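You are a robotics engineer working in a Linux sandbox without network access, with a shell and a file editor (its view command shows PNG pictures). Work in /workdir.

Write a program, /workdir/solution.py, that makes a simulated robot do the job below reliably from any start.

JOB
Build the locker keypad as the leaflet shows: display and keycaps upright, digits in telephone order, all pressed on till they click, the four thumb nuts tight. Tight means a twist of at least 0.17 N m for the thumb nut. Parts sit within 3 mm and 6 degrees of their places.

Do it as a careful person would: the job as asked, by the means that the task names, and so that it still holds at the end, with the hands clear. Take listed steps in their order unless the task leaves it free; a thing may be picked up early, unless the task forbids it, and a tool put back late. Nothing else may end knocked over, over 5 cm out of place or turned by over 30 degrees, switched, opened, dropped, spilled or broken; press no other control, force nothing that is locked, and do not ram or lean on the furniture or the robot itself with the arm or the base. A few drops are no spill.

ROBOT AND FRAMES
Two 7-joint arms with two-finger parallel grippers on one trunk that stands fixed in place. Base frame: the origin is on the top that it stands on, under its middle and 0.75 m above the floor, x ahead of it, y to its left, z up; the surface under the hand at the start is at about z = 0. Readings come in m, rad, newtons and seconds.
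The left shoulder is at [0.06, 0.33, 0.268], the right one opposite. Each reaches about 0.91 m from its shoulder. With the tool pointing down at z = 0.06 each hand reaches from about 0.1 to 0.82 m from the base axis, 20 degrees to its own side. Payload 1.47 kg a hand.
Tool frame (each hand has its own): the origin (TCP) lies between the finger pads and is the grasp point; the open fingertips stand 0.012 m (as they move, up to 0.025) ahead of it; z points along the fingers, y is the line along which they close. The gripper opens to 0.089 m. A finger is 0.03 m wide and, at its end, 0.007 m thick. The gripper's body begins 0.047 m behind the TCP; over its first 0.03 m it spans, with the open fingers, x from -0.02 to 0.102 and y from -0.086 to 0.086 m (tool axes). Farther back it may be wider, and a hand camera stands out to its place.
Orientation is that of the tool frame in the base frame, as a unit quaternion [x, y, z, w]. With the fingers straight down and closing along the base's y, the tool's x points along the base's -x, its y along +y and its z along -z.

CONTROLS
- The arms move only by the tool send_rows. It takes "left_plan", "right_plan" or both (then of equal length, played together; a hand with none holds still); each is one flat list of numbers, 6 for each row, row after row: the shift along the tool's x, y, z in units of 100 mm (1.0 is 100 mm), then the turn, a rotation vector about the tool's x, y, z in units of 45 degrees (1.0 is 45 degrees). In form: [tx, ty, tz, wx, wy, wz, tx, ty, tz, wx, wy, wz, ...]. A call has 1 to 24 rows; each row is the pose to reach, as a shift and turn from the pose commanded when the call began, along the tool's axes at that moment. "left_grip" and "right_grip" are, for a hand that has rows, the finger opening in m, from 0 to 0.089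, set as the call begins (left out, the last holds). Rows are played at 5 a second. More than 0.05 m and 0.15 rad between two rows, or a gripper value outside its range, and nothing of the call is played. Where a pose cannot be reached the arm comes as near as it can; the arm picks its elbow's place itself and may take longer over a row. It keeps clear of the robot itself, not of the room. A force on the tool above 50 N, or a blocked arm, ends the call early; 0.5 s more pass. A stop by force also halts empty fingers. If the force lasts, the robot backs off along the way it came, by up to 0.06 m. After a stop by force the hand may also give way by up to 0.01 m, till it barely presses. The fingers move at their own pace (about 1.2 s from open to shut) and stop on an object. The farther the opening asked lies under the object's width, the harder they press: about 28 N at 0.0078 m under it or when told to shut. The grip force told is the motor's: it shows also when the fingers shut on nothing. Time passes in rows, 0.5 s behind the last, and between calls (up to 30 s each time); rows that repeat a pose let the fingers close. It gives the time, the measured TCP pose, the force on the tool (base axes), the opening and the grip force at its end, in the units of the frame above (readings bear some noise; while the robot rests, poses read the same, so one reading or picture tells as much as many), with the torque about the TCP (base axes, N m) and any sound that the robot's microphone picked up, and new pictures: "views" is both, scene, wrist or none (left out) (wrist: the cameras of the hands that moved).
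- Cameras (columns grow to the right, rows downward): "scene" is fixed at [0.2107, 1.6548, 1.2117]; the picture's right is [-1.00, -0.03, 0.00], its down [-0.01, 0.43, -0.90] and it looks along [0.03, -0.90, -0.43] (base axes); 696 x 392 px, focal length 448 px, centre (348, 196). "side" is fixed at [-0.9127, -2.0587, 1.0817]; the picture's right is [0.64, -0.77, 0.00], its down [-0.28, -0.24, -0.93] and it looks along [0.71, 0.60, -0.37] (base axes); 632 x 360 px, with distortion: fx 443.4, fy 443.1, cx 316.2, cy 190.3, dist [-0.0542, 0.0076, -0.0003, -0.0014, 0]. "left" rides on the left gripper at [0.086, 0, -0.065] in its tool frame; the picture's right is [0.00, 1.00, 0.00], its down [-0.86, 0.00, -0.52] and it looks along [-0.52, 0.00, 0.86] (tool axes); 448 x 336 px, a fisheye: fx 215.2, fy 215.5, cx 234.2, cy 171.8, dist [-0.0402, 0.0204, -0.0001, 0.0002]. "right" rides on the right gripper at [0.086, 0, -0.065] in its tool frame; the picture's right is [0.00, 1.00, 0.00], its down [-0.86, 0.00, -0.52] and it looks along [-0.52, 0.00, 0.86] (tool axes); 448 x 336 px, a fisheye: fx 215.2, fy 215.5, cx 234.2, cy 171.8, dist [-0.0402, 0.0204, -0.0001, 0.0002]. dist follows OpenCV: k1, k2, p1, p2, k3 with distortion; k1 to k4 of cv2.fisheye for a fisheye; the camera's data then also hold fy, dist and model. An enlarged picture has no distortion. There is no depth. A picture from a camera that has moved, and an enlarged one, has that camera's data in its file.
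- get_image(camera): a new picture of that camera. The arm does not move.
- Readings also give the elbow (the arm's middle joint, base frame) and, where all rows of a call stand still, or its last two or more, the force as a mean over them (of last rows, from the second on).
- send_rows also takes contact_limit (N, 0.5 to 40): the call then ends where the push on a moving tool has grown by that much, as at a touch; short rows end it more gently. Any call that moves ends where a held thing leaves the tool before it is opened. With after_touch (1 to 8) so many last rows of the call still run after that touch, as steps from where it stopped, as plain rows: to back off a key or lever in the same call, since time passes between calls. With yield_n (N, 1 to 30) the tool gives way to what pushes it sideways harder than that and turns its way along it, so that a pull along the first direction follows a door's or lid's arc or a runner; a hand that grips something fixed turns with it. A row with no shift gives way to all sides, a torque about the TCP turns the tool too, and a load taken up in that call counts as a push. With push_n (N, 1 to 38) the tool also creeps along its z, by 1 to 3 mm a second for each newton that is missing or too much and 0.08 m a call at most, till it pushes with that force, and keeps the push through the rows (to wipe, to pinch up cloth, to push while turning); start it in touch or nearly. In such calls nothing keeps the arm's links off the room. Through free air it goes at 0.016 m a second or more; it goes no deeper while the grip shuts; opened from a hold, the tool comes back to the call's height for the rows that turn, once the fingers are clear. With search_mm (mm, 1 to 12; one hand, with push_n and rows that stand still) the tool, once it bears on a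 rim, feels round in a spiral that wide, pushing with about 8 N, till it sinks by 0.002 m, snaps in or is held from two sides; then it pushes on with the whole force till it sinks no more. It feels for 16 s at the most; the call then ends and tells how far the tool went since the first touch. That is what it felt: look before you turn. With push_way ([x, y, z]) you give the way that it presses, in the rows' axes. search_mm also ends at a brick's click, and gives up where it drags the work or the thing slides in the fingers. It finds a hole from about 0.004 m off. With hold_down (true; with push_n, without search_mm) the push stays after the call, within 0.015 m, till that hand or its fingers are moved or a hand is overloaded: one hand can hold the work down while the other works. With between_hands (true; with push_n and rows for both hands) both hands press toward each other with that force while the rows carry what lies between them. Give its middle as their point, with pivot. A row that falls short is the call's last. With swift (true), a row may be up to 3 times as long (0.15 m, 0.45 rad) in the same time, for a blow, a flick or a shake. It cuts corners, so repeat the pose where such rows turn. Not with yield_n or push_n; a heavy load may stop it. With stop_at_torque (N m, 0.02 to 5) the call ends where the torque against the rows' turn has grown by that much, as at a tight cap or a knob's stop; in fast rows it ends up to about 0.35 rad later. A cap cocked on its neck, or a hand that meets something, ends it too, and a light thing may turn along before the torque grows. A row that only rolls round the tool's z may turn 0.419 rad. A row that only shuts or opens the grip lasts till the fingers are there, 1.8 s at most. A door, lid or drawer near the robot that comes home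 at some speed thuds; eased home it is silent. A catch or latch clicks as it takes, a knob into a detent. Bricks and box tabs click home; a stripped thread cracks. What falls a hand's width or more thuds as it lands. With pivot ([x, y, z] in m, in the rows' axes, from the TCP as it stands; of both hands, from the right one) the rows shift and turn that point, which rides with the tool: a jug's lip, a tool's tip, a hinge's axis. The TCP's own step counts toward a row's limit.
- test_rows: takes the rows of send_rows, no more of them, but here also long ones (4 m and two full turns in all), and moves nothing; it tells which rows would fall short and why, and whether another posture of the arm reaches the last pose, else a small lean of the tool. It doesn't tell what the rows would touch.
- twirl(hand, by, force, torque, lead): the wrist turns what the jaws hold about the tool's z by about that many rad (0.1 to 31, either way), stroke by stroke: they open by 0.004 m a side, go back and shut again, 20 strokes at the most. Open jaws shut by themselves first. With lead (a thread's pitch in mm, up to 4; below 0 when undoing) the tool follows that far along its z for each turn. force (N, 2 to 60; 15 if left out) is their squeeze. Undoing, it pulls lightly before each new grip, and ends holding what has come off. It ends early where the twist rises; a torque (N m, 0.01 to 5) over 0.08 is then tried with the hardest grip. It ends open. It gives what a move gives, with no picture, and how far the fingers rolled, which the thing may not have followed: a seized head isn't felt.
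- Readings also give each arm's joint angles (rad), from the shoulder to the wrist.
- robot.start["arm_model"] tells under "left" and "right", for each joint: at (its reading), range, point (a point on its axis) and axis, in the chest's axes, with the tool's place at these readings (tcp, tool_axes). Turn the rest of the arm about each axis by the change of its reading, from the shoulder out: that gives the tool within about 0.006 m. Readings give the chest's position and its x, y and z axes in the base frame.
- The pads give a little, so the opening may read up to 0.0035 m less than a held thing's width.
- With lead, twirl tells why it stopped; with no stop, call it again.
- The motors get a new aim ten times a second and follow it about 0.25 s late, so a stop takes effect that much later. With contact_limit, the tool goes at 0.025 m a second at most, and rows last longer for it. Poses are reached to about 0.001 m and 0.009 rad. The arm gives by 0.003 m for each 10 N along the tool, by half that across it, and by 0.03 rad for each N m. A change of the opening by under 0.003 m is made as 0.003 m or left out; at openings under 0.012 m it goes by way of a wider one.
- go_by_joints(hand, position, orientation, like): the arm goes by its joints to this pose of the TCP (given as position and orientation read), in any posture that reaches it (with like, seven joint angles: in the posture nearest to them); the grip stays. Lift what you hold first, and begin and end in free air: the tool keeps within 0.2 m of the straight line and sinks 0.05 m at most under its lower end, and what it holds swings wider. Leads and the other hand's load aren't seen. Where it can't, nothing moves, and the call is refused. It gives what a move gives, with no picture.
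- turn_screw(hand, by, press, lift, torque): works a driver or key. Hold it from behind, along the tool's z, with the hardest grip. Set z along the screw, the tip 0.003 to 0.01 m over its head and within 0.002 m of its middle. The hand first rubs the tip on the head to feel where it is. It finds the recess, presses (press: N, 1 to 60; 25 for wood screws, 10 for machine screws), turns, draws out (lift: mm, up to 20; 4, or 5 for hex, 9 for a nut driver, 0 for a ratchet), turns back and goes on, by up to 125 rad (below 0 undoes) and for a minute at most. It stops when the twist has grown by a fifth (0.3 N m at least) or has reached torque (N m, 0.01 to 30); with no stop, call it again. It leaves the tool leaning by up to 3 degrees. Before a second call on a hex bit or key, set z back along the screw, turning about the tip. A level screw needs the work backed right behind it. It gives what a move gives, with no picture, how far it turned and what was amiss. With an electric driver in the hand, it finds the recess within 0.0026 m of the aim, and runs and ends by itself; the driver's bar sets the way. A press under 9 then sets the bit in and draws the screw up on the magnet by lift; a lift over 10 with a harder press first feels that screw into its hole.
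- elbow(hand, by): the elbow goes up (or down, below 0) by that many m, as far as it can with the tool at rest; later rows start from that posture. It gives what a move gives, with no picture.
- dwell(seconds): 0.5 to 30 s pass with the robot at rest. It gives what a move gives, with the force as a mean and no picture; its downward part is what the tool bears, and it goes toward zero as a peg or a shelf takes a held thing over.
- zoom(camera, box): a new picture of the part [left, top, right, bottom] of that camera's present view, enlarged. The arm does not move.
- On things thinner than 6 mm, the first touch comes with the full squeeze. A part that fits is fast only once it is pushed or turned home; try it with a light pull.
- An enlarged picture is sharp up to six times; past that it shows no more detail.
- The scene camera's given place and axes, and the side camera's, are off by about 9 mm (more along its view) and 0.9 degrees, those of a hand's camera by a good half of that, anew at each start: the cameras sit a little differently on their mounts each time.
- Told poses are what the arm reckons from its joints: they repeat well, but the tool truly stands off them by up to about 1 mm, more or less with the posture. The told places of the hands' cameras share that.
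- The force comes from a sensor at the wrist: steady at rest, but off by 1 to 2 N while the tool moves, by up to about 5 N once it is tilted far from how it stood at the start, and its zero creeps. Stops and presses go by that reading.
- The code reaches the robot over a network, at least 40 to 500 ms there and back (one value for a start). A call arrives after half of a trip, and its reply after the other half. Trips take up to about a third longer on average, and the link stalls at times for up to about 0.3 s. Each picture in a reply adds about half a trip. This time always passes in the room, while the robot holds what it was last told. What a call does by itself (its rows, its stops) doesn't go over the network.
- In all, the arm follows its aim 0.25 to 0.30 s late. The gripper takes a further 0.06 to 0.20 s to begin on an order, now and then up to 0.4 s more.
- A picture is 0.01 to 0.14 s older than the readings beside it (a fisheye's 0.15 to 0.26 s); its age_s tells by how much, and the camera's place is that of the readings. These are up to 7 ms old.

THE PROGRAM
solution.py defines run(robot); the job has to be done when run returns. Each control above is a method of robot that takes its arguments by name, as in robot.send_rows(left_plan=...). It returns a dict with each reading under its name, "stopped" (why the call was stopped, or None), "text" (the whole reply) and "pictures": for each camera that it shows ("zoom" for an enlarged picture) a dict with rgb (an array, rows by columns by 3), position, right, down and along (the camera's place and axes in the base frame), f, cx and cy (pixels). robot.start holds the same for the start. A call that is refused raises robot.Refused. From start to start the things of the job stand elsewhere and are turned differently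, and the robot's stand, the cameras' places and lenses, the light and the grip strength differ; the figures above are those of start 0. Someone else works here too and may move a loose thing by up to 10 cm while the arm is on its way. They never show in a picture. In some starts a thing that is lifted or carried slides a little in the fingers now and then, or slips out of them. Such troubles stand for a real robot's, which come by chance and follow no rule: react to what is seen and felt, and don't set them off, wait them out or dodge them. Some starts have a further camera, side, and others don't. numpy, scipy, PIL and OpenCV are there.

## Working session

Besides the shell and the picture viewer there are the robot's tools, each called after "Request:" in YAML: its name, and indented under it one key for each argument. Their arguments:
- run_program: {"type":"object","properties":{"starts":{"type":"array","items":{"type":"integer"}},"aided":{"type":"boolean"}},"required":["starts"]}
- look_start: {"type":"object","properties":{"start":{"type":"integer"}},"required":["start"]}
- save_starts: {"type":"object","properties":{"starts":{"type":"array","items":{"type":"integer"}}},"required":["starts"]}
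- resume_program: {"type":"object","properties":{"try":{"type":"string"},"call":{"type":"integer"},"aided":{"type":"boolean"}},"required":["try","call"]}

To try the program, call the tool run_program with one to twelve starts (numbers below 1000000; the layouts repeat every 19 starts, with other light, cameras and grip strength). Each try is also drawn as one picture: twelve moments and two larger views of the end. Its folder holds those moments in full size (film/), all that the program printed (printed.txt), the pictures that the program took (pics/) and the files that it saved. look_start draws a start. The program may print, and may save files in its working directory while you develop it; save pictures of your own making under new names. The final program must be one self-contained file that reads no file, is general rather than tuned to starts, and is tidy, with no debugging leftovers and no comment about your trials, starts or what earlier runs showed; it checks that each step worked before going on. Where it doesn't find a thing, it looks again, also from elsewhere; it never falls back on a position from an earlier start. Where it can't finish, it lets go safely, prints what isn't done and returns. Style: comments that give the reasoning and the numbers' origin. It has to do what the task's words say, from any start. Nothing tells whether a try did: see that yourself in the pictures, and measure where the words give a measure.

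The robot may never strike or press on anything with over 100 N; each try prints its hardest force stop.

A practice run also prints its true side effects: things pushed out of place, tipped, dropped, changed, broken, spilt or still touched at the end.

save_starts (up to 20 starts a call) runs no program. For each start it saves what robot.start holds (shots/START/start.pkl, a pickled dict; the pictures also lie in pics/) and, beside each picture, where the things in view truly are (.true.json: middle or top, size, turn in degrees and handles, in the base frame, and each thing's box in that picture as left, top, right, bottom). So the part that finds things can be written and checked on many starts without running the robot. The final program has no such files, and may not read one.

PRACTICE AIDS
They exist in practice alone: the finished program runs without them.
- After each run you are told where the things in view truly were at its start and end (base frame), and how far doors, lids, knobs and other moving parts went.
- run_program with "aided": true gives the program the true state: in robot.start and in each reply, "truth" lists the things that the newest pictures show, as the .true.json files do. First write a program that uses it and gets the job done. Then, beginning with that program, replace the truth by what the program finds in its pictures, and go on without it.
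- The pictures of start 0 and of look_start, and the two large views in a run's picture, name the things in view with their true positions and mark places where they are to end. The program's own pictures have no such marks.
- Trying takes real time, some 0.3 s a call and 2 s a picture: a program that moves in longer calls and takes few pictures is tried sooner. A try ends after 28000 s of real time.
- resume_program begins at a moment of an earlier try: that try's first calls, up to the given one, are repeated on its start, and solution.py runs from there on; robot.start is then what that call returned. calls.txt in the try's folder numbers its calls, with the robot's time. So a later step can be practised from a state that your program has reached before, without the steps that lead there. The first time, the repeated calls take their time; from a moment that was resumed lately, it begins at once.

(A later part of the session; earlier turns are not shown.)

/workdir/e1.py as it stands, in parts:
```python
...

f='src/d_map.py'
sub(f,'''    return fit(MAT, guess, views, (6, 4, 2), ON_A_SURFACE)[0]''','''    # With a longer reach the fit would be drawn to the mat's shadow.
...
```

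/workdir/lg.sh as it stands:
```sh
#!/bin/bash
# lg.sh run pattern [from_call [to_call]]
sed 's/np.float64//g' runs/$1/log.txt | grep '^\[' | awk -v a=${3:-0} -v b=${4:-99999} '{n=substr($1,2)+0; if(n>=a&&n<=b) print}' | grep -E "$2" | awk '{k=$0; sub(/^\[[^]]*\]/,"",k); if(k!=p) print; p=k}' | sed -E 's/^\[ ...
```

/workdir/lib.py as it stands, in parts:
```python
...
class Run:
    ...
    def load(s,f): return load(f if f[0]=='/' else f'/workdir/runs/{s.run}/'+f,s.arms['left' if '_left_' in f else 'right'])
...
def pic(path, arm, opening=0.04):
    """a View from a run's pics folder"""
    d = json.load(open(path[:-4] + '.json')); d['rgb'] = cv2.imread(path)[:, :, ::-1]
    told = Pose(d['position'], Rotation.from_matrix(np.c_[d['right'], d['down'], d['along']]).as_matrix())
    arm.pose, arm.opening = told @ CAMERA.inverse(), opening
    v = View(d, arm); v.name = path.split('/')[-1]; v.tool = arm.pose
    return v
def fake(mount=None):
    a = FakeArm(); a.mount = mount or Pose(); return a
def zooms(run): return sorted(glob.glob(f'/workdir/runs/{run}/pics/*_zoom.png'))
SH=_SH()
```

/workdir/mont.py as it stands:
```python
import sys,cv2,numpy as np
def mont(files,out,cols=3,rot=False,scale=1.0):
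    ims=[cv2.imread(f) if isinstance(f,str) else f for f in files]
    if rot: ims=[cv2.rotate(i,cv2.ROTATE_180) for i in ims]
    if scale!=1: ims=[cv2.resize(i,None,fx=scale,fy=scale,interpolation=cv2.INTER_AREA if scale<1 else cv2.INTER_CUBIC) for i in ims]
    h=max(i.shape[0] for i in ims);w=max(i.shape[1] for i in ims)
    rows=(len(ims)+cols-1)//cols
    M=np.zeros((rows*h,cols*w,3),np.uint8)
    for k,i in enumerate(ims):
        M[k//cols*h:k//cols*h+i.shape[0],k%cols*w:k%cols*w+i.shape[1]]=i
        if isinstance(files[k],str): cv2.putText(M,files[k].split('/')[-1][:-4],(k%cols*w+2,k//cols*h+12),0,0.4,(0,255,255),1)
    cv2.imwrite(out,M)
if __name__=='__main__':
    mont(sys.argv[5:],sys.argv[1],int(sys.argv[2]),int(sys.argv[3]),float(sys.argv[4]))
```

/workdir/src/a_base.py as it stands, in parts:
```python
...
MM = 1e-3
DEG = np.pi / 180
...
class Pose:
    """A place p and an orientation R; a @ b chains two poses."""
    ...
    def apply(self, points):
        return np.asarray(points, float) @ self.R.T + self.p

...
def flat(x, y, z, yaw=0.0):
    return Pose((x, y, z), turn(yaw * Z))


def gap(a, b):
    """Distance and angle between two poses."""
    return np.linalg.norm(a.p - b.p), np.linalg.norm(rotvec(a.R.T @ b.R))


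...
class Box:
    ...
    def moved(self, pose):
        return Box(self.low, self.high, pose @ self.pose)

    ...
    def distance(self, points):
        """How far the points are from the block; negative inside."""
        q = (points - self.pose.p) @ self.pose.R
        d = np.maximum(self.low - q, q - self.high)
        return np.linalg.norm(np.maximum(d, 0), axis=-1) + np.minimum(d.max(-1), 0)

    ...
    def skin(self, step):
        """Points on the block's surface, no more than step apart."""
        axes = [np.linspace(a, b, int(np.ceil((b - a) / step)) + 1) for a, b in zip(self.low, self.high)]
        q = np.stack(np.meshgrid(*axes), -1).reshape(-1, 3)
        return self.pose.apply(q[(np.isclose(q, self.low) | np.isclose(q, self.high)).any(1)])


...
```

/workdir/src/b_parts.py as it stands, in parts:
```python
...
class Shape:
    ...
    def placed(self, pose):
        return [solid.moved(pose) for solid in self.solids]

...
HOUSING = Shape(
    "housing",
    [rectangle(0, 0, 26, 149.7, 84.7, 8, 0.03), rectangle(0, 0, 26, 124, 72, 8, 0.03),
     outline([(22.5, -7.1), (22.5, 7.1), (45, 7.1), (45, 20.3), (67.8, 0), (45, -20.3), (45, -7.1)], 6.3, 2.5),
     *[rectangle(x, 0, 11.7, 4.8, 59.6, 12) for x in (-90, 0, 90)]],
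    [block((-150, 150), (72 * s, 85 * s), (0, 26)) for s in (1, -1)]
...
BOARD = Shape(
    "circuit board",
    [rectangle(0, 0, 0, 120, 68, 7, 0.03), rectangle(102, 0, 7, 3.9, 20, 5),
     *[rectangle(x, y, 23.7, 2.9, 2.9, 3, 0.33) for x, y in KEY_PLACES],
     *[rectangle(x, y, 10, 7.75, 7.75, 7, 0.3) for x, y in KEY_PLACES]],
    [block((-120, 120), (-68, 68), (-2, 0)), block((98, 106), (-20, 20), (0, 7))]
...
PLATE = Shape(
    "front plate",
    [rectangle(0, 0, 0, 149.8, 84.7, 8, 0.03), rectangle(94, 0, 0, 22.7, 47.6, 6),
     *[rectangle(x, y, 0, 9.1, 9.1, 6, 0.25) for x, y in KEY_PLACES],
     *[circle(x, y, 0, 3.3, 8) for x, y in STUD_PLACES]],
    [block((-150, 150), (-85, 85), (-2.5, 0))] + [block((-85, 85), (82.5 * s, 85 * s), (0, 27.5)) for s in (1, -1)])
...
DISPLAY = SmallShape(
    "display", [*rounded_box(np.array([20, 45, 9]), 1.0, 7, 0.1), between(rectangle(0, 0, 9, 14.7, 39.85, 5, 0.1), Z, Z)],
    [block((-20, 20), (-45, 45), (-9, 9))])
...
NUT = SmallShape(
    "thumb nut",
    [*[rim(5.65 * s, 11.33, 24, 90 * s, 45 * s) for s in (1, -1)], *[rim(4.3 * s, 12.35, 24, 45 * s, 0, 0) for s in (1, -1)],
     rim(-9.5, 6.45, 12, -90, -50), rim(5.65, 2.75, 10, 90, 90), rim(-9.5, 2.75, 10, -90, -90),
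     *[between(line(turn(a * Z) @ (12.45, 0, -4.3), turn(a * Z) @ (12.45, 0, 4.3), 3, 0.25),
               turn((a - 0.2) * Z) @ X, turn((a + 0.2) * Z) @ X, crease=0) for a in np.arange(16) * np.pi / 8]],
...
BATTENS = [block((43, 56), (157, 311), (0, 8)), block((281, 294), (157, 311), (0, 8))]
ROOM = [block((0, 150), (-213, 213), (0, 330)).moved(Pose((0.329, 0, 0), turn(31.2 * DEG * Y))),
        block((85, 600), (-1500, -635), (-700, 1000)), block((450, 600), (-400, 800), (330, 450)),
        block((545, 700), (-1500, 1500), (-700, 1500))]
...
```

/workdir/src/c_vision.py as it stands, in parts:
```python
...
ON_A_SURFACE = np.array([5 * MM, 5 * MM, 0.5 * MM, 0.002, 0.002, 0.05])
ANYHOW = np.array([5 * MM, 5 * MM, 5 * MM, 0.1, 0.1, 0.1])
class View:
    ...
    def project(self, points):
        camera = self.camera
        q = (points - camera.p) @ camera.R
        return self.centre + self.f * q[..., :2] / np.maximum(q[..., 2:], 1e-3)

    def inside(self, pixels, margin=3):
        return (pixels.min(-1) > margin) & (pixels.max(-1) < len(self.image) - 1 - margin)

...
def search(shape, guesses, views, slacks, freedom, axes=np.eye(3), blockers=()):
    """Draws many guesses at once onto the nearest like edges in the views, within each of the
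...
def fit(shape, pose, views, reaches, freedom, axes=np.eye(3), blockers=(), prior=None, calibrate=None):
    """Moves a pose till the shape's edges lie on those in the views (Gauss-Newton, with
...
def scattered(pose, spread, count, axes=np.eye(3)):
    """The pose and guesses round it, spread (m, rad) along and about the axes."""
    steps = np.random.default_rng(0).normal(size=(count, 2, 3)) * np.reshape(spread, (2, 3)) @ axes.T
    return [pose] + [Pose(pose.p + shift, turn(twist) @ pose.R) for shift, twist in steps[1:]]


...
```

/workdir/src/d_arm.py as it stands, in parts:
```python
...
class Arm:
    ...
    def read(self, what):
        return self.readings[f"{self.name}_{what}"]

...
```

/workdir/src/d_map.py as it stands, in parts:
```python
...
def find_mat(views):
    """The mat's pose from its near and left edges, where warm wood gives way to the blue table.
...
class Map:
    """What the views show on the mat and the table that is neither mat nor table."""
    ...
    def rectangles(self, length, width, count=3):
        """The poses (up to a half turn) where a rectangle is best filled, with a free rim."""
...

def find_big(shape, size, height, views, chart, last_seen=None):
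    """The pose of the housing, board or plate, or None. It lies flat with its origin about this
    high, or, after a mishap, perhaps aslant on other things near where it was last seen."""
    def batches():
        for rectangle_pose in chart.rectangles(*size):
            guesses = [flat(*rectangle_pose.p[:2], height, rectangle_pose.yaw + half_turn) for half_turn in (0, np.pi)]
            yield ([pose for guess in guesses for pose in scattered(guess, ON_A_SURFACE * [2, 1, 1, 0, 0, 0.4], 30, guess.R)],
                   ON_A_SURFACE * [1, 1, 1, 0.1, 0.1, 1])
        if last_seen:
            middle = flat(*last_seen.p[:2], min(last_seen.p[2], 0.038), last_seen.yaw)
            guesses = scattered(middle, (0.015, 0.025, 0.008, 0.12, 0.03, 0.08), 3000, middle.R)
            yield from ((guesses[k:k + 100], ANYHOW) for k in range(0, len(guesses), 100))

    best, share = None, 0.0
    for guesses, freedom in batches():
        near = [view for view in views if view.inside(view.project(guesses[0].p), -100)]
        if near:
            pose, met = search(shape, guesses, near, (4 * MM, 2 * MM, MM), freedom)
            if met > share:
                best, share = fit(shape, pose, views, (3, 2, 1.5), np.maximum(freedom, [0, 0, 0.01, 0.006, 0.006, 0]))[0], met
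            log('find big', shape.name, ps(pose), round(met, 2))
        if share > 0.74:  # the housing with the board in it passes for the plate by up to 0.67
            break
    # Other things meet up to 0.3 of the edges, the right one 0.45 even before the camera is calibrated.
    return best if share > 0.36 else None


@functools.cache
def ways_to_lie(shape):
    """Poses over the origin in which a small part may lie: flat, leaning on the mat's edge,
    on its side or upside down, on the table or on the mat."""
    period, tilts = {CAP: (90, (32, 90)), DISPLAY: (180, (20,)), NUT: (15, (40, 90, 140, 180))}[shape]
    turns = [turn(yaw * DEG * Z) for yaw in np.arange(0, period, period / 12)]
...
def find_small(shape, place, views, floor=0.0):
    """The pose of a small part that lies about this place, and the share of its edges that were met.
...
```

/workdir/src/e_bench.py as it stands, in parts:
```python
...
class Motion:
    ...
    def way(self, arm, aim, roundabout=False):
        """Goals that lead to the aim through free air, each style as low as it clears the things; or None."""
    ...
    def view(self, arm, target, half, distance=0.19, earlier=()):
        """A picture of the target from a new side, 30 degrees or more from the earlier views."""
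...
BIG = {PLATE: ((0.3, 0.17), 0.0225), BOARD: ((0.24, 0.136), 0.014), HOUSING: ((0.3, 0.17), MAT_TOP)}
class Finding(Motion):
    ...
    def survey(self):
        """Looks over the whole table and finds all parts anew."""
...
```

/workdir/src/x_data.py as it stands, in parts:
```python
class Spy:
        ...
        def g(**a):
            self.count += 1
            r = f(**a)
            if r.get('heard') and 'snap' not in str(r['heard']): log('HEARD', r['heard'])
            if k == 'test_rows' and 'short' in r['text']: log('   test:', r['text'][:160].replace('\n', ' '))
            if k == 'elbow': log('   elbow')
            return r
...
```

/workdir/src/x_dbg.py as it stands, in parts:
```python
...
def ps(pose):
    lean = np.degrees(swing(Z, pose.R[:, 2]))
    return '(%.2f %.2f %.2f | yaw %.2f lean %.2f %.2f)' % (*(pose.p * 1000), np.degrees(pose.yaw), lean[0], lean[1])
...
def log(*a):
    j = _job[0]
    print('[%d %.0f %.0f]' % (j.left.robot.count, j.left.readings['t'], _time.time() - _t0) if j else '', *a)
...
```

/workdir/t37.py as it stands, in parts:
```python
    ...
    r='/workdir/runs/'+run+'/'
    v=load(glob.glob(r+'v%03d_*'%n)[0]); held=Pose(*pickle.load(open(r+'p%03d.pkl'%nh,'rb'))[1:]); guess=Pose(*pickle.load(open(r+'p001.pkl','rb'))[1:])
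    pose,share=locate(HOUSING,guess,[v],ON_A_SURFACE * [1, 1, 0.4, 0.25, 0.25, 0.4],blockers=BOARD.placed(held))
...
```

```bash
cd /workdir && cat > t52.py <<'E'
from lib import *
import re
def go(run,lo,hi,shape,ck):
    r=f'runs/{run}/'; fs=sorted(glob.glob(r+'v*_search.pkl'))
    cks=sorted(glob.glob(r+'ck*.pkl'),key=lambda f:int(re.findall(r'ck(\d+)',f)[0]))
    d=pickle.load(open(cks[ck],'rb')); H=Pose(d['fitted'][0]['p'],d['fitted'][0]['R'])
    tops=np.vstack([s.skin(4*MM) for e in d['fitted'] for s in SH[e['shape']].placed(Pose(e['p'],e['R']))])
    patches=list(itertools.product((-0.1,0,0.1),(-0.04,0.04)))
    for k in range(6):
        views=[load(f) for f in fs[lo+2*k:lo+2*k+2]]
        middle=flat(*H.apply((*patches[k],0))[:2],0.045,H.yaw); res=[]
        for x,y,floor in itertools.product(np.linspace(-0.04,0.04,6),np.linspace(-0.032,0.032,5),(0.02,0.044)):
            pose,share=find_small(shape,middle.apply((x,y,0)),views,floor)
            res.append((share,pose))
        res.sort(key=lambda r:-r[0]); seen=[]
        for s,pose in res:
            if s<0.3 or len(seen)>=3: break
            if any(np.linalg.norm(pose.p-q)<0.012 for q in seen): continue
            c=min(solid.distance(tops).min() for solid in shape.placed(pose))*1000; ins=all(v.inside(v.project(pose.p),30) for v in views)
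            if not ins: continue
            seen.append(pose.p)
            print(run,k,round(s,2),(pose.p*1000).round(),'tilt',round(pose.tilt/DEG),'contact',round(c,1),'fit',round(fit(shape,pose,views,(3,2),ANYHOW*.5)[1],2),flush=True)
if sys.argv[1]=='a': go('039_start99',0,12,DISPLAY,0)
else: go('039_start96',12,24,NUT,2)
E
python3 t52.py a > /tmp/a.txt & python3 t52.py b > /tmp/b.txt; wait; cat /tmp/a.txt /tmp/b.txt
```

```text
039_start99 0 0.42 [220. 140.  23.] tilt 15 contact -8.9 fit 0.62
039_start99 0 0.39 [274. 128.  75.] tilt 0 contact 14.7 fit 0.6
039_start99 0 0.39 [223. 154.  29.] tilt 4 contact -8.6 fit 0.49
039_start99 1 0.52 [296. 251.  38.] tilt 62 contact -8.3 fit 0.72
039_start99 1 0.45 [300. 228.  36.] tilt 40 contact -8.7 fit 0.68
039_start99 1 0.44 [257. 250.  43.] tilt 57 contact -8.8 fit 0.51
039_start99 2 0.41 [339. 187.  63.] tilt 7 contact 3.8 fit 0.59
039_start99 2 0.39 [375. 169.  54.] tilt 4 contact -3.6 fit 0.6
039_start99 2 0.39 [323. 174.  50.] tilt 33 contact -9.0 fit 0.57
039_start99 3 0.52 [336. 253.  39.] tilt 57 contact -8.0 fit 0.67
039_start99 3 0.51 [388. 188.  35.] tilt 28 contact -8.0 fit 0.62
039_start99 3 0.45 [388. 207.  33.] tilt 32 contact -8.9 fit 0.59
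039_start99 4 0.45 [503. 140.  40.] tilt 39 contact -9.0 fit 0.55
039_start99 4 0.44 [456. 175.  30.] tilt 13 contact -9.0 fit 0.53
039_start99 4 0.43 [498. 161.  43.] tilt 23 contact -7.6 fit 0.67
039_start99 5 0.46 [497. 191.  52.] tilt 34 contact -4.0 fit 0.68
039_start99 5 0.43 [497. 207.  53.] tilt 35 contact -7.4 fit 0.63
039_start99 5 0.43 [456. 180.  23.] tilt 12 contact -9.0 fit 0.58
039_start96 0 0.36 [267. 181.  34.] tilt 106 contact -4.5 fit 0.51
039_start96 0 0.35 [267. 137.  37.] tilt 105 contact -4.8 fit 0.49
039_start96 0 0.33 [218. 170.  39.] tilt 73 contact -4.1 fit 0.43
039_start96 1 0.4 [271. 220.  34.] tilt 103 contact -4.5 fit 0.42
039_start96 1 0.38 [310. 227.  41.] tilt 64 contact -4.8 fit 0.46
039_start96 1 0.37 [217. 252.  39.] tilt 60 contact -4.8 fit 0.46
039_start96 2 0.48 [373.  88.  23.] tilt 106 contact 0.1 fit 0.7
039_start96 2 0.47 [411.  88.  24.] tilt 75 contact -2.1 fit 0.79
039_start96 2 0.42 [365. 104.  41.] tilt 77 contact -4.7 fit 0.53
039_start96 3 0.37 [314. 224.  31.] tilt 104 contact -4.2 fit 0.51
039_start96 3 0.37 [356. 220.  33.] tilt 105 contact -4.5 fit 0.53
039_start96 3 0.34 [315. 184.  38.] tilt 97 contact -4.8 fit 0.48
039_start96 4 0.47 [510. 145.  71.] tilt 103 contact 18.0 fit 0.52
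039_start96 4 0.47 [464. 174.  52.] tilt 89 contact -3.4 fit 0.75
039_start96 4 0.45 [471. 173.  29.] tilt 87 contact -4.5 fit 0.76
039_start96 5 0.41 [472. 210.  43.] tilt 87 contact -4.8 fit 0.56
039_start96 5 0.4 [484. 186.  50.] tilt 86 contact -2.5 fit 0.51
039_start96 5 0.39 [464. 189.  49.] tilt 90 contact -3.8 fit 0.66
```

```bash
cd /workdir && W=150 ./lg.sh 039_start107 'TROUBLE|find big|survey|big \(' 0 135; ls runs/039_start107/pics | head -50 | tr '\n' ' '; python3 mont.py m.png 6 0 0.46 $(ls runs/039_start107/pics/*zoom.png | sed -n '1,4p;9,12p;21,30p')
```

```text
[29] find big front plate (369.63 413.02 15.97 | yaw -0.37 lean -0.00 0.00) 0.35
[29] find big front plate (363.00 180.91 22.80 | yaw 0.28 lean -0.00 -0.00) 0.32
[29] find big front plate (274.92 412.47 19.78 | yaw -179.92 lean -0.00 0.00) 0.26
[29] TROUBLE the front plate was not found 
[49] find big front plate (369.71 414.39 15.05 | yaw 0.03 lean -0.00 0.00) 0.37
[49] find big front plate (362.30 180.80 22.47 | yaw 0.09 lean 0.00 -0.00) 0.39
[49] find big front plate (274.75 413.28 21.88 | yaw -179.51 lean 0.00 -0.00) 0.28
[64] TROUBLE the left camera saw too little of the front plate 
[85] find big front plate (388.53 168.26 22.62 | yaw -179.84 lean 0.00 0.00) 0.34
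[85] find big front plate (369.80 415.58 10.89 | yaw -0.59 lean -0.00 0.00) 0.38
[85] find big front plate (250.26 181.46 22.59 | yaw -0.69 lean -0.00 -0.00) 0.21
[101] find big circuit board (366.07 -6.45 17.59 | yaw 0.06 lean 0.00 -0.00) 0.64
[101] find big circuit board (410.56 171.35 13.65 | yaw -179.99 lean 0.00 0.00) 0.25
[101] find big circuit board (269.62 -6.62 15.51 | yaw -179.97 lean 0.00 -0.00) 0.4
[119] find big housing (362.27 180.39 12.61 | yaw -0.06 lean -0.00 -0.00) 0.79
[119] find big keypad (362.27 180.39 12.61 | yaw -0.06 lean -0.00 -0.00) 0.79
[119] find big circuit board (358.59 -8.94 11.89 | yaw 0.20 lean 0.00 -0.00) 0.66
[119] find big circuit board (263.64 -8.74 14.22 | yaw -179.85 lean 0.00 -0.00) 0.41
[119] find big circuit board (317.77 419.42 12.69 | yaw -179.37 lean -0.00 0.00) 0.22
[119] find big front plate (370.60 415.44 21.83 | yaw 0.04 lean -0.00 0.00) 0.82
[119] survey (201.57 180.06 11.99 | yaw 0.03 lean 0.01 0.00) [('c', [359.0, -9.0]), ('f', [371.0, 415.0]), ('d', [514.0, 645.0]), ('k', [162.0, -104.0
[125] big (358.48 -9.97 13.63 | yaw -0.04 lean 0.27 0.15) 0.94
000_left.json 000_left.png 000_right.json 000_right.png 000_scene.json 000_scene.png 000_side.json 000_side.png 003_zoom.json 003_zoom.png 004_zoom.json 004_zoom.png 008_zoom.json 008_zoom.png 009_zoom.json 009_zoom.png 016_zoom.json 016_zoom.png 017_zoom.json 017_zoom.png 020_zoom.json 020_zoom.png 021_zoom.json 021_zoom.png 027_zoom.json 027_zoom.png 028_zoom.json 028_zoom.png 031_zoom.json 031_zoom.png 032_zoom.json 032_zoom.png 038_zoom.json 038_zoom.png 039_zoom.json 039_zoom.png 043_zoom.json 043_zoom.png 044_zoom.json 044_zoom.png 049_zoom.json 049_zoom.png 050_zoom.json 050_zoom.png 054_zoom.json 054_zoom.png 055_zoom.json 055_zoom.png 059_zoom.json 059_zoom.png 
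```

View /workdir/m.png

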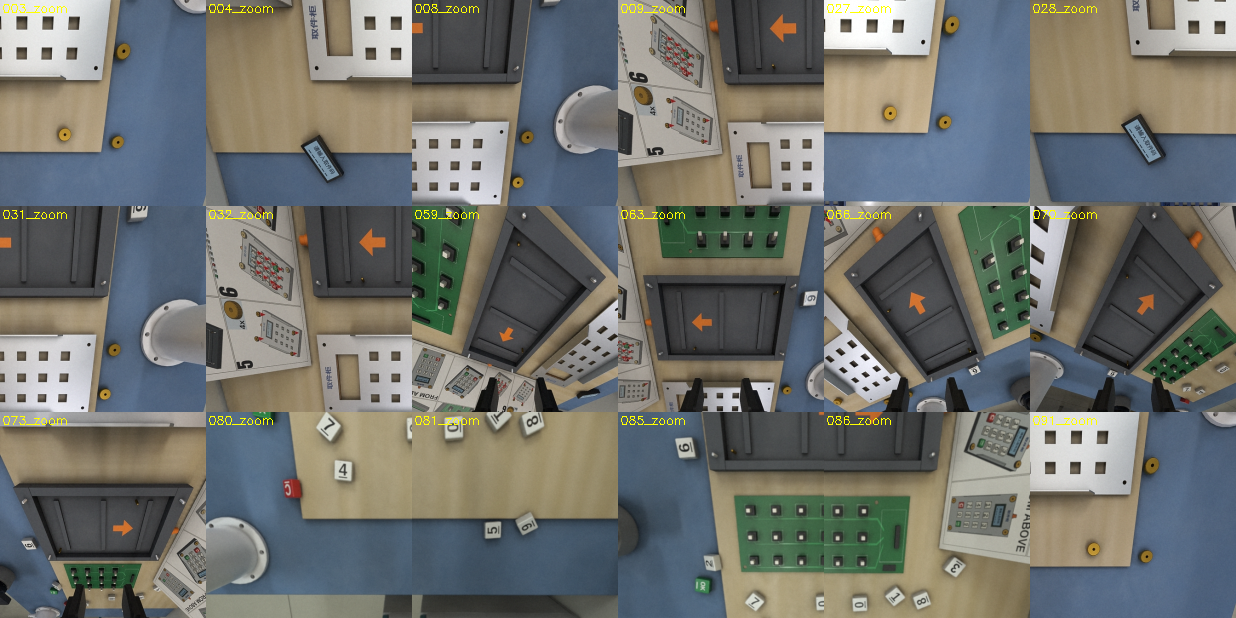

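```bash
cd /workdir && cat > t53.py <<'E'
from lib import *
runs=[d.split('/')[-1] for d in sorted(glob.glob('runs/03[4789]_*'))][int(sys.argv[1])::2]
for run in runs:
    z=zooms(run)
    if len(z)<12: continue
    L,R=fake(),fake()
    try: mat=find_mat([pic(f,L) for f in z[:4]])
    except Trouble: print(run,'no mat'); continue
    out=[]
    for shape,views,dy in ((PLATE,[pic(f,L) for f in z[8:12]],0.235),(BOARD,[pic(f,R) for f in z[4:8]],-0.19)):
        chart=Map(views,mat,[s.moved(mat) for s in ROOM+BATTENS])
        size,height=BIG[shape]
        res={}
        for rp in chart.rectangles(*size):
            guesses=[flat(*rp.p[:2],height,rp.yaw+h) for h in (0,np.pi)]
            gs=[pose for g in guesses for pose in scattered(g,ON_A_SURFACE*[2,1,1,0,0,0.4],30,g.R)]
            near=[v for v in views if v.inside(v.project(gs[0].p),-100)]
            if not near: continue
            for name,sl,fr in (('old',(4*MM,2*MM,MM),[1,1,1,.1,.1,1]),('z',(4*MM,2*MM,MM),[1,1,10,5,5,1]),('2mm',(5*MM,3*MM,2*MM),[1,1,10,5,5,1])):
                pose,met=search(shape,gs,near,sl,ON_A_SURFACE*fr)
                ok=abs(pose.p[1]-mat.p[1]-dy)<0.025 and abs(pose.p[0]-0.365)<0.02 and abs(pose.yaw)<0.1
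                r=res.setdefault(name,[0,0]); r[not ok]=max(r[not ok],met)
        out.append(' '.join('%s %.2f/%.2f'%(k,*v) for k,v in res.items()))
    print(run,' || '.join(out),flush=True)
E
python3 t53.py 0 > /tmp/a.txt & python3 t53.py 1 > /tmp/b.txt; wait; cat /tmp/a.txt /tmp/b.txt | sort -k3
```

```text
038_start85 old 0.00/0.40 z 0.00/0.56 2mm 0.00/0.63 || old 0.58/0.24 z 0.70/0.25 2mm 0.82/0.29
037_start75 old 0.00/0.44 z 0.00/0.51 2mm 0.00/0.59 || old 0.65/0.21 z 0.68/0.21 2mm 0.81/0.27
039_start103 old 0.00/0.45 z 0.00/0.54 2mm 0.00/0.61 || old 0.69/0.39 z 0.71/0.44 2mm 0.82/0.52
034_start34 old 0.00/0.47 z 0.00/0.50 2mm 0.00/0.57 || old 0.69/0.20 z 0.69/0.22 2mm 0.81/0.27
037_start66 old 0.00/0.49 z 0.00/0.52 2mm 0.00/0.60 || old 0.58/0.21 z 0.67/0.22 2mm 0.79/0.24
039_start109 old 0.00/0.49 z 0.00/0.55 2mm 0.00/0.61 || old 0.67/0.21 z 0.67/0.24 2mm 0.79/0.27
037_start74 old 0.00/0.50 z 0.00/0.57 2mm 0.00/0.64 || old 0.67/0.20 z 0.70/0.21 2mm 0.81/0.26
038_start89 old 0.00/0.52 z 0.00/0.55 2mm 0.00/0.62 || old 0.68/0.20 z 0.68/0.24 2mm 0.80/0.28
037_start57 old 0.00/0.53 z 0.00/0.54 2mm 0.00/0.61 || old 0.69/0.11 z 0.70/0.12 2mm 0.81/0.15
039_start106 old 0.00/0.54 z 0.00/0.55 2mm 0.00/0.62 || old 0.73/0.22 z 0.73/0.24 2mm 0.84/0.28
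034_start45 old 0.00/0.56 z 0.00/0.56 2mm 0.00/0.63 || old 0.49/0.20 z 0.65/0.21 2mm 0.79/0.24
039_start112 old 0.00/0.56 z 0.00/0.60 2mm 0.00/0.65 || old 0.68/0.19 z 0.71/0.20 2mm 0.82/0.25
038_start94 old 0.00/0.57 z 0.00/0.56 2mm 0.00/0.63 || old 0.55/0.24 z 0.67/0.24 2mm 0.80/0.29
039_start107 old 0.35/0.32 z 0.87/0.40 2mm 0.93/0.44 || old 0.60/0.20 z 0.63/0.21 2mm 0.78/0.27
034_start54 old 0.58/0.41 z 0.76/0.52 2mm 0.87/0.60 || old 0.52/0.20 z 0.67/0.20 2mm 0.79/0.25
037_start60 old 0.67/0.23 z 0.69/0.25 2mm 0.79/0.30 || old 0.67/0.20 z 0.73/0.20 2mm 0.84/0.25
034_start42 old 0.67/0.33 z 0.82/0.38 2mm 0.90/0.43 || old 0.66/0.21 z 0.67/0.22 2mm 0.79/0.27
034_start8 old 0.68/0.28 z 0.69/0.31 2mm 0.80/0.35 || old 0.69/0.44 z 0.69/0.44 2mm 0.81/0.52
038_start83 old 0.69/0.36 z 0.71/0.38 2mm 0.79/0.43 || old 0.63/0.20 z 0.64/0.22 2mm 0.76/0.27
039_start95 old 0.70/0.37 z 0.72/0.39 2mm 0.82/0.44 || old 0.60/0.09 z 0.62/0.10 2mm 0.76/0.13
038_start84 old 0.71/0.28 z 0.73/0.30 2mm 0.84/0.34 || old 0.72/0.45 z 0.73/0.48 2mm 0.84/0.55
038_start81 old 0.71/0.32 z 0.75/0.35 2mm 0.84/0.40 || old 0.66/0.22 z 0.68/0.24 2mm 0.80/0.27
039_start102 old 0.73/0.34 z 0.74/0.38 2mm 0.85/0.40 || old 0.69/0.21 z 0.69/0.25 2mm 0.81/0.30
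034_start2 old 0.74/0.29 z 0.75/0.30 2mm 0.86/0.34 || old 0.68/0.19 z 0.71/0.21 2mm 0.82/0.25
039_start111 old 0.74/0.38 z 0.75/0.39 2mm 0.86/0.45 || old 0.71/0.21 z 0.71/0.22 2mm 0.82/0.26
034_start52 old 0.75/0.37 z 0.76/0.38 2mm 0.86/0.42 || old 0.47/0.20 z 0.52/0.23 2mm 0.78/0.27
037_start65 old 0.76/0.25 z 0.77/0.28 2mm 0.87/0.33 || old 0.64/0.39 z 0.64/0.43 2mm 0.78/0.51
037_start64 old 0.76/0.34 z 0.77/0.37 2mm 0.87/0.42 || old 0.69/0.22 z 0.69/0.23 2mm 0.81/0.27
039_start110 old 0.76/0.45 z 0.77/0.46 2mm 0.86/0.51 || old 0.62/0.19 z 0.65/0.23 2mm 0.78/0.27
034_start50 old 0.77/0.34 z 0.81/0.38 2mm 0.89/0.44 || old 0.65/0.23 z 0.67/0.23 2mm 0.79/0.27
039_start99 old 0.77/0.40 z 0.80/0.41 2mm 0.89/0.45 || old 0.42/0.23 z 0.65/0.22 2mm 0.78/0.27
039_start97 old 0.78/0.30 z 0.79/0.33 2mm 0.88/0.36 || old 0.70/0.19 z 0.70/0.21 2mm 0.82/0.24
038_start82 old 0.78/0.36 z 0.78/0.39 2mm 0.86/0.43 || old 0.68/0.21 z 0.68/0.25 2mm 0.80/0.29
038_start93 old 0.79/0.36 z 0.80/0.40 2mm 0.88/0.45 || old 0.70/0.19 z 0.72/0.21 2mm 0.84/0.26
038_start87 old 0.80/0.35 z 0.81/0.38 2mm 0.90/0.41 || old 0.71/0.18 z 0.71/0.22 2mm 0.82/0.26
037_start68 old 0.80/0.36 z 0.80/0.37 2mm 0.90/0.42 || old 0.71/0.20 z 0.71/0.24 2mm 0.82/0.27
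038_start76 old 0.80/0.37 z 0.82/0.37 2mm 0.90/0.42 || old 0.67/0.10 z 0.68/0.10 2mm 0.80/0.15
037_start62 old 0.81/0.28 z 0.82/0.30 2mm 0.90/0.34 || old 0.68/0.23 z 0.70/0.25 2mm 0.81/0.27
034_start9 old 0.81/0.35 z 0.82/0.37 2mm 0.90/0.42 || old 0.65/0.20 z 0.65/0.23 2mm 0.77/0.27
034_start38 old 0.81/0.35 z 0.82/0.38 2mm 0.90/0.43 || old 0.69/0.11 z 0.69/0.11 2mm 0.80/0.16
039_start96 old 0.81/0.39 z 0.82/0.39 2mm 0.90/0.44 || old 0.66/0.21 z 0.67/0.22 2mm 0.79/0.26
038_start86 old 0.82/0.39 z 0.83/0.40 2mm 0.91/0.43 || old 0.70/0.21 z 0.71/0.24 2mm 0.82/0.28
037_start63 old 0.82/0.39 z 0.84/0.39 2mm 0.91/0.44 || old 0.71/0.20 z 0.74/0.21 2mm 0.84/0.25
034_start3 old 0.82/0.40 z 0.82/0.40 2mm 0.90/0.44 || old 0.65/0.21 z 0.74/0.22 2mm 0.85/0.28
038_start79 old 0.84/0.31 z 0.84/0.36 2mm 0.92/0.40 || old 0.71/0.20 z 0.72/0.23 2mm 0.83/0.27
037_start67 old 0.84/0.43 z 0.86/0.43 2mm 0.92/0.47 || old 0.64/0.20 z 0.64/0.22 2mm 0.77/0.26
037_start70 old 0.86/0.44 z 0.87/0.44 2mm 0.93/0.47 || old 0.66/0.20 z 0.67/0.20 2mm 0.79/0.24
034_start1 old 0.88/0.37 z 0.90/0.41 2mm 0.95/0.44 || old 0.65/0.19 z 0.65/0.23 2mm 0.78/0.28
```

```bash
cd /workdir && for r in 038_start85 037_start75 039_start103 039_start109 039_start112; do echo $r; grep 'find big front' runs/$r/log.txt | head -4 | cut -c1-110; done
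```

```text
038_start85
[29 27 54] find big front plate (416.33 309.42 25.36 | yaw 0.30 lean 0.00 0.00) 0.4
[29 27 54] find big front plate (320.60 307.28 29.91 | yaw -179.58 lean 0.00 -0.01) 0.38
[29 27 54] find big front plate (382.57 105.02 21.29 | yaw 0.73 lean -0.00 0.00) 0.23
[62 78 237] find big front plate (370.83 315.70 21.62 | yaw 0.21 lean -0.00 -0.00) 0.82
037_start75
[29 36 57] find big front plate (411.22 414.68 27.37 | yaw -0.02 lean 0.00 0.00) 0.36
[29 36 57] find big front plate (315.59 414.23 29.50 | yaw -179.65 lean 0.00 -0.01) 0.44
[29 36 57] find big front plate (376.80 214.12 20.50 | yaw 1.20 lean -0.00 0.00) 0.21
[60 94 243] find big front plate (370.18 415.09 22.25 | yaw -0.16 lean -0.00 0.00) 0.8
039_start103
[29 30 49] find big front plate (375.47 213.65 21.01 | yaw 4.30 lean -0.00 0.00) 0.29
[29 30 49] find big front plate (419.14 416.36 25.05 | yaw 0.35 lean 0.00 0.00) 0.39
[29 30 50] find big front plate (323.49 414.06 30.14 | yaw -179.62 lean 0.00 -0.00) 0.45
[59 71 146] find big front plate (370.52 414.55 21.49 | yaw 0.08 lean -0.00 -0.00) 0.79
039_start109
[31 37 58] find big front plate (419.40 218.15 22.21 | yaw -0.28 lean 0.00 0.00) 0.42
[31 37 58] find big front plate (323.85 216.88 28.56 | yaw 179.88 lean 0.00 -0.01) 0.49
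[31 37 58] find big front plate (375.71 -21.97 22.64 | yaw -0.27 lean 0.00 0.00) 0.33
[64 88 166] find big front plate (370.09 215.92 22.07 | yaw 0.06 lean -0.00 -0.00) 0.83
039_start112
[30 27 54] find big front plate (407.41 303.74 29.31 | yaw -0.11 lean 0.00 0.00) 0.5
[30 27 54] find big front plate (311.48 303.83 28.96 | yaw -179.99 lean 0.00 -0.01) 0.56
[30 27 54] find big front plate (371.55 65.21 20.47 | yaw -0.04 lean 0.00 0.00) 0.33
[60 70 174] find big front plate (370.01 314.05 22.55 | yaw -0.12 lean -0.00 -0.00) 0.85
```

```bash
cd /workdir && python3 - <<'E'
a=open('src/d_map.py').read()
i=a.index('def find_big'); j=a.index('@functools.cache\ndef ways_to_lie')
a=a[:i]+'''def find_big(shape, size, height, views, chart, last_seen=None):
    """The pose of the housing, board or plate, or None. It lies flat with its origin about this
    high, or, after a mishap, perhaps aslant on other things near where it was last seen."""
    level = ANYHOW * [1, 1, 1, 0.1, 0.1, 0.5]  # with some give for a camera that is not calibrated yet

    def match(guesses, freedom):
        near = [view for view in views if view.inside(view.project(guesses[0].p), -100)]
        return search(shape, guesses, near, (4 * MM, 2 * MM, MM), freedom) if near else (guesses[0], 0.0)

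    def matches():
        for spot in chart.rectangles(*size):
            ways = [flat(*spot.p[:2], height, spot.yaw + half_turn) for half_turn in (0, np.pi)]
            pose = match([guess for way in ways for guess in scattered(way, (0.01, 0.005, 0, 0, 0, 0.02), 30, way.R)], level)[0]
            # The rows of keys look alike, so the match is also slid along its length and turned round.
            slides = sorted(np.arange(-25, 26) * 4 * MM, key=abs)
            yield match([pose @ flat(x, 0, 0, half_turn) for x in slides for half_turn in (0, np.pi)], level)
        if last_seen:
            middle = flat(*last_seen.p[:2], min(last_seen.p[2], 0.038), last_seen.yaw)
            guesses = scattered(middle, (0.015, 0.025, 0.008, 0.12, 0.03, 0.08), 3000, middle.R)
            yield from (match(guesses[k:k + 100], ANYHOW) for k in range(0, len(guesses), 100))

    best, most = None, 0.48  # other things meet up to 0.46 of the edges, the right one 0.52 or more
    for pose, share in matches():
        log('find big', shape.name, ps(pose), round(share, 2))
        if share > most:
            best, most = fit(shape, pose, views, (3, 2, 1.5), level)[0], share
        if most > 0.74:  # the housing with the board in it passes for the plate by up to 0.67
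            break
    return best


'''+a[j:]
open('src/d_map.py','w').write(a)
E
cat > t54.py <<'E'
from lib import *
import lib
rec=[]
lib.log=lambda *a: rec.append(a[-1])
runs=[d.split('/')[-1] for d in sorted(glob.glob('runs/03[4789]_*'))][int(sys.argv[1])::2]
for run in runs:
    z=zooms(run)
    L,R=fake(),fake()
    mat=find_mat([pic(f,L) for f in z[:4]])
    out=[]
    for shape,views,dy in ((PLATE,[pic(f,L) for f in z[8:12]],0.235),(BOARD,[pic(f,R) for f in z[4:8]],-0.19)):
        chart=Map(views,mat,[s.moved(mat) for s in ROOM+BATTENS]); rec.clear()
        pose=find_big(shape,*BIG[shape],views,chart)
        ok=pose and abs(pose.p[1]-mat.p[1]-dy)<0.025 and abs(pose.p[0]-0.365)<0.025 and abs(pose.yaw)<0.1
        out.append(('ok ' if ok else 'BAD '+(ps(pose) if pose else ''))+str([float(r) for r in rec]))
    # calibrated survey
    r=f'runs/{run}/'; fs=sorted(glob.glob(r+'v00[1-8]*survey.pkl'))
    if len(fs)==8:
        views=[load(f) for f in fs]; d=pickle.load(open(sorted(glob.glob(r+'ck*.pkl'),key=lambda f:(len(f),f))[0],'rb')); mat=Pose(*d['mat'])
        _,p,Rm=pickle.load(open(r+'p001.pkl','rb')); H=Pose(p,Rm)
        fixed=[s.moved(mat) for s in ROOM+BATTENS]
        rec.clear(); pose=find_big(HOUSING,*BIG[HOUSING],views,Map(views,mat,fixed))
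        out.append(('ok ' if pose and gap(pose,H)[0]<0.003 and gap(pose,H)[1]<0.03 else 'BAD ')+str([float(r) for r in rec]))
        chart=Map(views,mat,fixed+HOUSING.placed(H))
        for shape,dy in ((PLATE,0.235),(BOARD,-0.19)):
            rec.clear(); pose=find_big(shape,*BIG[shape],views,chart)
            ok=pose and abs(pose.p[1]-mat.p[1]-dy)<0.025 and abs(pose.p[0]-0.365)<0.025 and abs(pose.yaw)<0.1
            out.append(('ok ' if ok else 'BAD '+(ps(pose) if pose else ''))+str([float(r) for r in rec]))
    print(run[4:],' | '.join(out).replace('0.','.').replace(', ',' '),flush=True)
E
python3 t54.py 0 > /tmp/a.txt & python3 t54.py 1 > /tmp/b.txt; wait; cat /tmp/a.txt /tmp/b.txt
```

```text
start1 ok [.9] | ok [.65 .23 .25] | ok [.68 .32 .68] | ok [.9] | ok [.65 .21 .65]
start3 ok [.82] | ok [.74 .26 .13] | ok [.71 .27 .7] | ok [.86] | ok [.74 .2 .73]
start38 ok [.82] | ok [.69 .17 .13] | ok [.79] | ok [.85] | ok [.68 .2 .68]
start45 ok [.83] | ok [.66 .22 .21] | ok [.74 .3 .74] | ok [.84] | ok [.67 .2 .67]
start52 ok [.77] | ok [.7 .24 .22] | ok [.75] | ok [.84] | ok [.7 .22 .7]
start8 ok [.32 .69 .19] | ok [.69 .16 .69] | ok [.76] | ok [.75] | ok [.69 .19 .7]
start57 ok [.78] | ok [.7 .25 .13] | ok [.79] | ok [.78] | ok [.71 .2 .71]
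start62 ok [.82] | ok [.68 .25 .24] | ok [.86] | ok [.82] | ok [.68 .21 .21]
start64 ok [.77] | ok [.7 .22 .23] | ok [.79] | ok [.79] | ok [.7 .2 .71]
start66 ok [.75] | ok [.67 .24 .22] | ok [.79] | ok [.77] | ok [.67 .2 .67]
start68 ok [.8] | ok [.71 .24 .22] | ok [.64 .28 .65] | ok [.81] | ok [.71 .21 .71]
start74 ok [.82] | ok [.71 .23 .24] | ok [.84] | ok [.81] | ok [.71 .2 .71]
start76 ok [.82] | ok [.67 .11 .12] | ok [.78] | ok [.83] | ok [.69 .2 .69]
start81 ok [.75] | ok [.68 .25 .23] | ok [.79] | ok [.84] | ok [.68 .2 .2]
start83 ok [.72 .35 .71] | ok [.64 .23 .21] | ok [.75] | ok [.86] | ok [.63 .21 .63]
start85 ok [.81] | ok [.73 .25 .26] | ok [.81] | ok [.84] | ok [.71 .2 .72]
start87 ok [.81] | ok [.71 .23 .23] | ok [.72 .28 .72] | ok [.82] | ok [.7 .2 .71]
start93 ok [.8] | ok [.72 .22 .25] | ok [.81] | ok [.86] | ok [.72 .21 .72]
start102 ok [.74] | ok [.69 .26 .25] | ok [.78] | ok [.79] | ok [.69 .2 .69]
start106 ok [.81] | ok [.73 .24 .24] | ok [.7 .27 .7] | ok [.83] | ok [.73 .21 .74]
start109 ok [.79] | ok [.67 .24 .23] | ok [.78] | ok [.83] | ok [.67 .2 .67]
start111 ok [.75] | ok [.71 .24 .23] | ok [.72 .28 .72] | ok [.77] | ok [.71 .2 .7]
start95 ok [.72 .29 .72] | ok [.61 .12 .12] | ok [.79] | ok [.8] | ok [.63 .21 .63]
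start97 ok [.79] | ok [.71 .22 .24] | ok [.8] | ok [.84] | ok [.7 .21 .71]
start2 ok [.75] | ok [.7 .24 .24] | ok [.76] | ok [.8] | ok [.71 .2 .7]
start34 ok [.7 .7 .38] | ok [.69 .23 .24] | ok [.75] | ok [.78] | ok [.69 .22 .69]
start42 ok [.81] | ok [.67 .24 .23] | ok [.79] | ok [.89] | ok [.66 .21 .67]
start50 ok [.81] | ok [.67 .23 .23] | ok [.78] | ok [.81] | ok [.67 .21 .66]
start54 ok [.76] | ok [.67 .25 .21] | ok [.76] | ok [.78] | ok [.67 .2 .67]
start9 ok [.82] | ok [.64 .23 .24] | ok [.74] | ok [.83] | ok [.65 .2 .65]
start60 ok [.69 .23 .48] | ok [.72 .24 .22] | ok [.83] | ok [.78] | ok [.72 .2 .72]
start63 ok [.84] | ok [.73 .24 .22] | ok [.57 .28 .23] | ok [.88] | ok [.72 .2 .71]
start65 ok [.32 .77] | ok [.64 .17 .64] | ok [.71 .29 .24] | ok [.79] | ok [.65 .2 .64]
start67 ok [.86] | ok [.63 .23 .23] | ok [.78] | ok [.89] | ok [.64 .23 .63]
start70 ok [.87] | ok [.67 .24 .21] | ok [.78] | ok [.88] | ok [.67 .21 .66]
start75 ok [.74 .74 .27] | ok [.68 .24 .21] | ok [.77] | ok [.82] | ok [.7 .2 .69]
start79 ok [.85] | ok [.72 .25 .22] | ok [.78] | ok [.86] | ok [.71 .2 .71]
start82 ok [.78] | ok [.68 .25 .26] | ok [.78] | ok [.9] | ok [.68 .22 .68]
start84 ok [.33 .73 .29] | ok [.72 .17 .7] | ok [.78] | ok [.75] | ok [.72 .2 .71]
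start86 ok [.83] | ok [.71 .25 .24] | ok [.79] | ok [.84] | ok [.71 .22 .71]
start89 ok [.79] | ok [.68 .24 .24] | ok [.82] | ok [.87] | ok [.68 .2 .68]
start94 ok [.83] | ok [.69 .25 .25] | ok [.79] | ok [.84] | ok [.69 .21 .68]
start103 ok [.31 .76] | ok [.7 .16 .71] | ok [.82] | ok [.81] | ok [.71 .21 .71]
start107 ok [.88] | ok [.65 .26 .25] | ok [.78] | ok [.82] | ok [.66 .66 .31]
start110 ok [.77] | ok [.65 .23 .24] | ok [.66 .27 .66] | ok [.82] | ok [.65 .2 .66]
start112 ok [.87] | ok [.7 .24 .13] | ok [.8] | ok [.87] | ok [.7 .21 .7]
start96 ok [.82] | ok [.67 .25 .22] | ok [.81] | ok [.86] | ok [.7 .2 .7]
start99 ok [.79] | ok [.66 .23 .21] | ok [.82] | ok [.84] | ok [.66 .19 .66]
```

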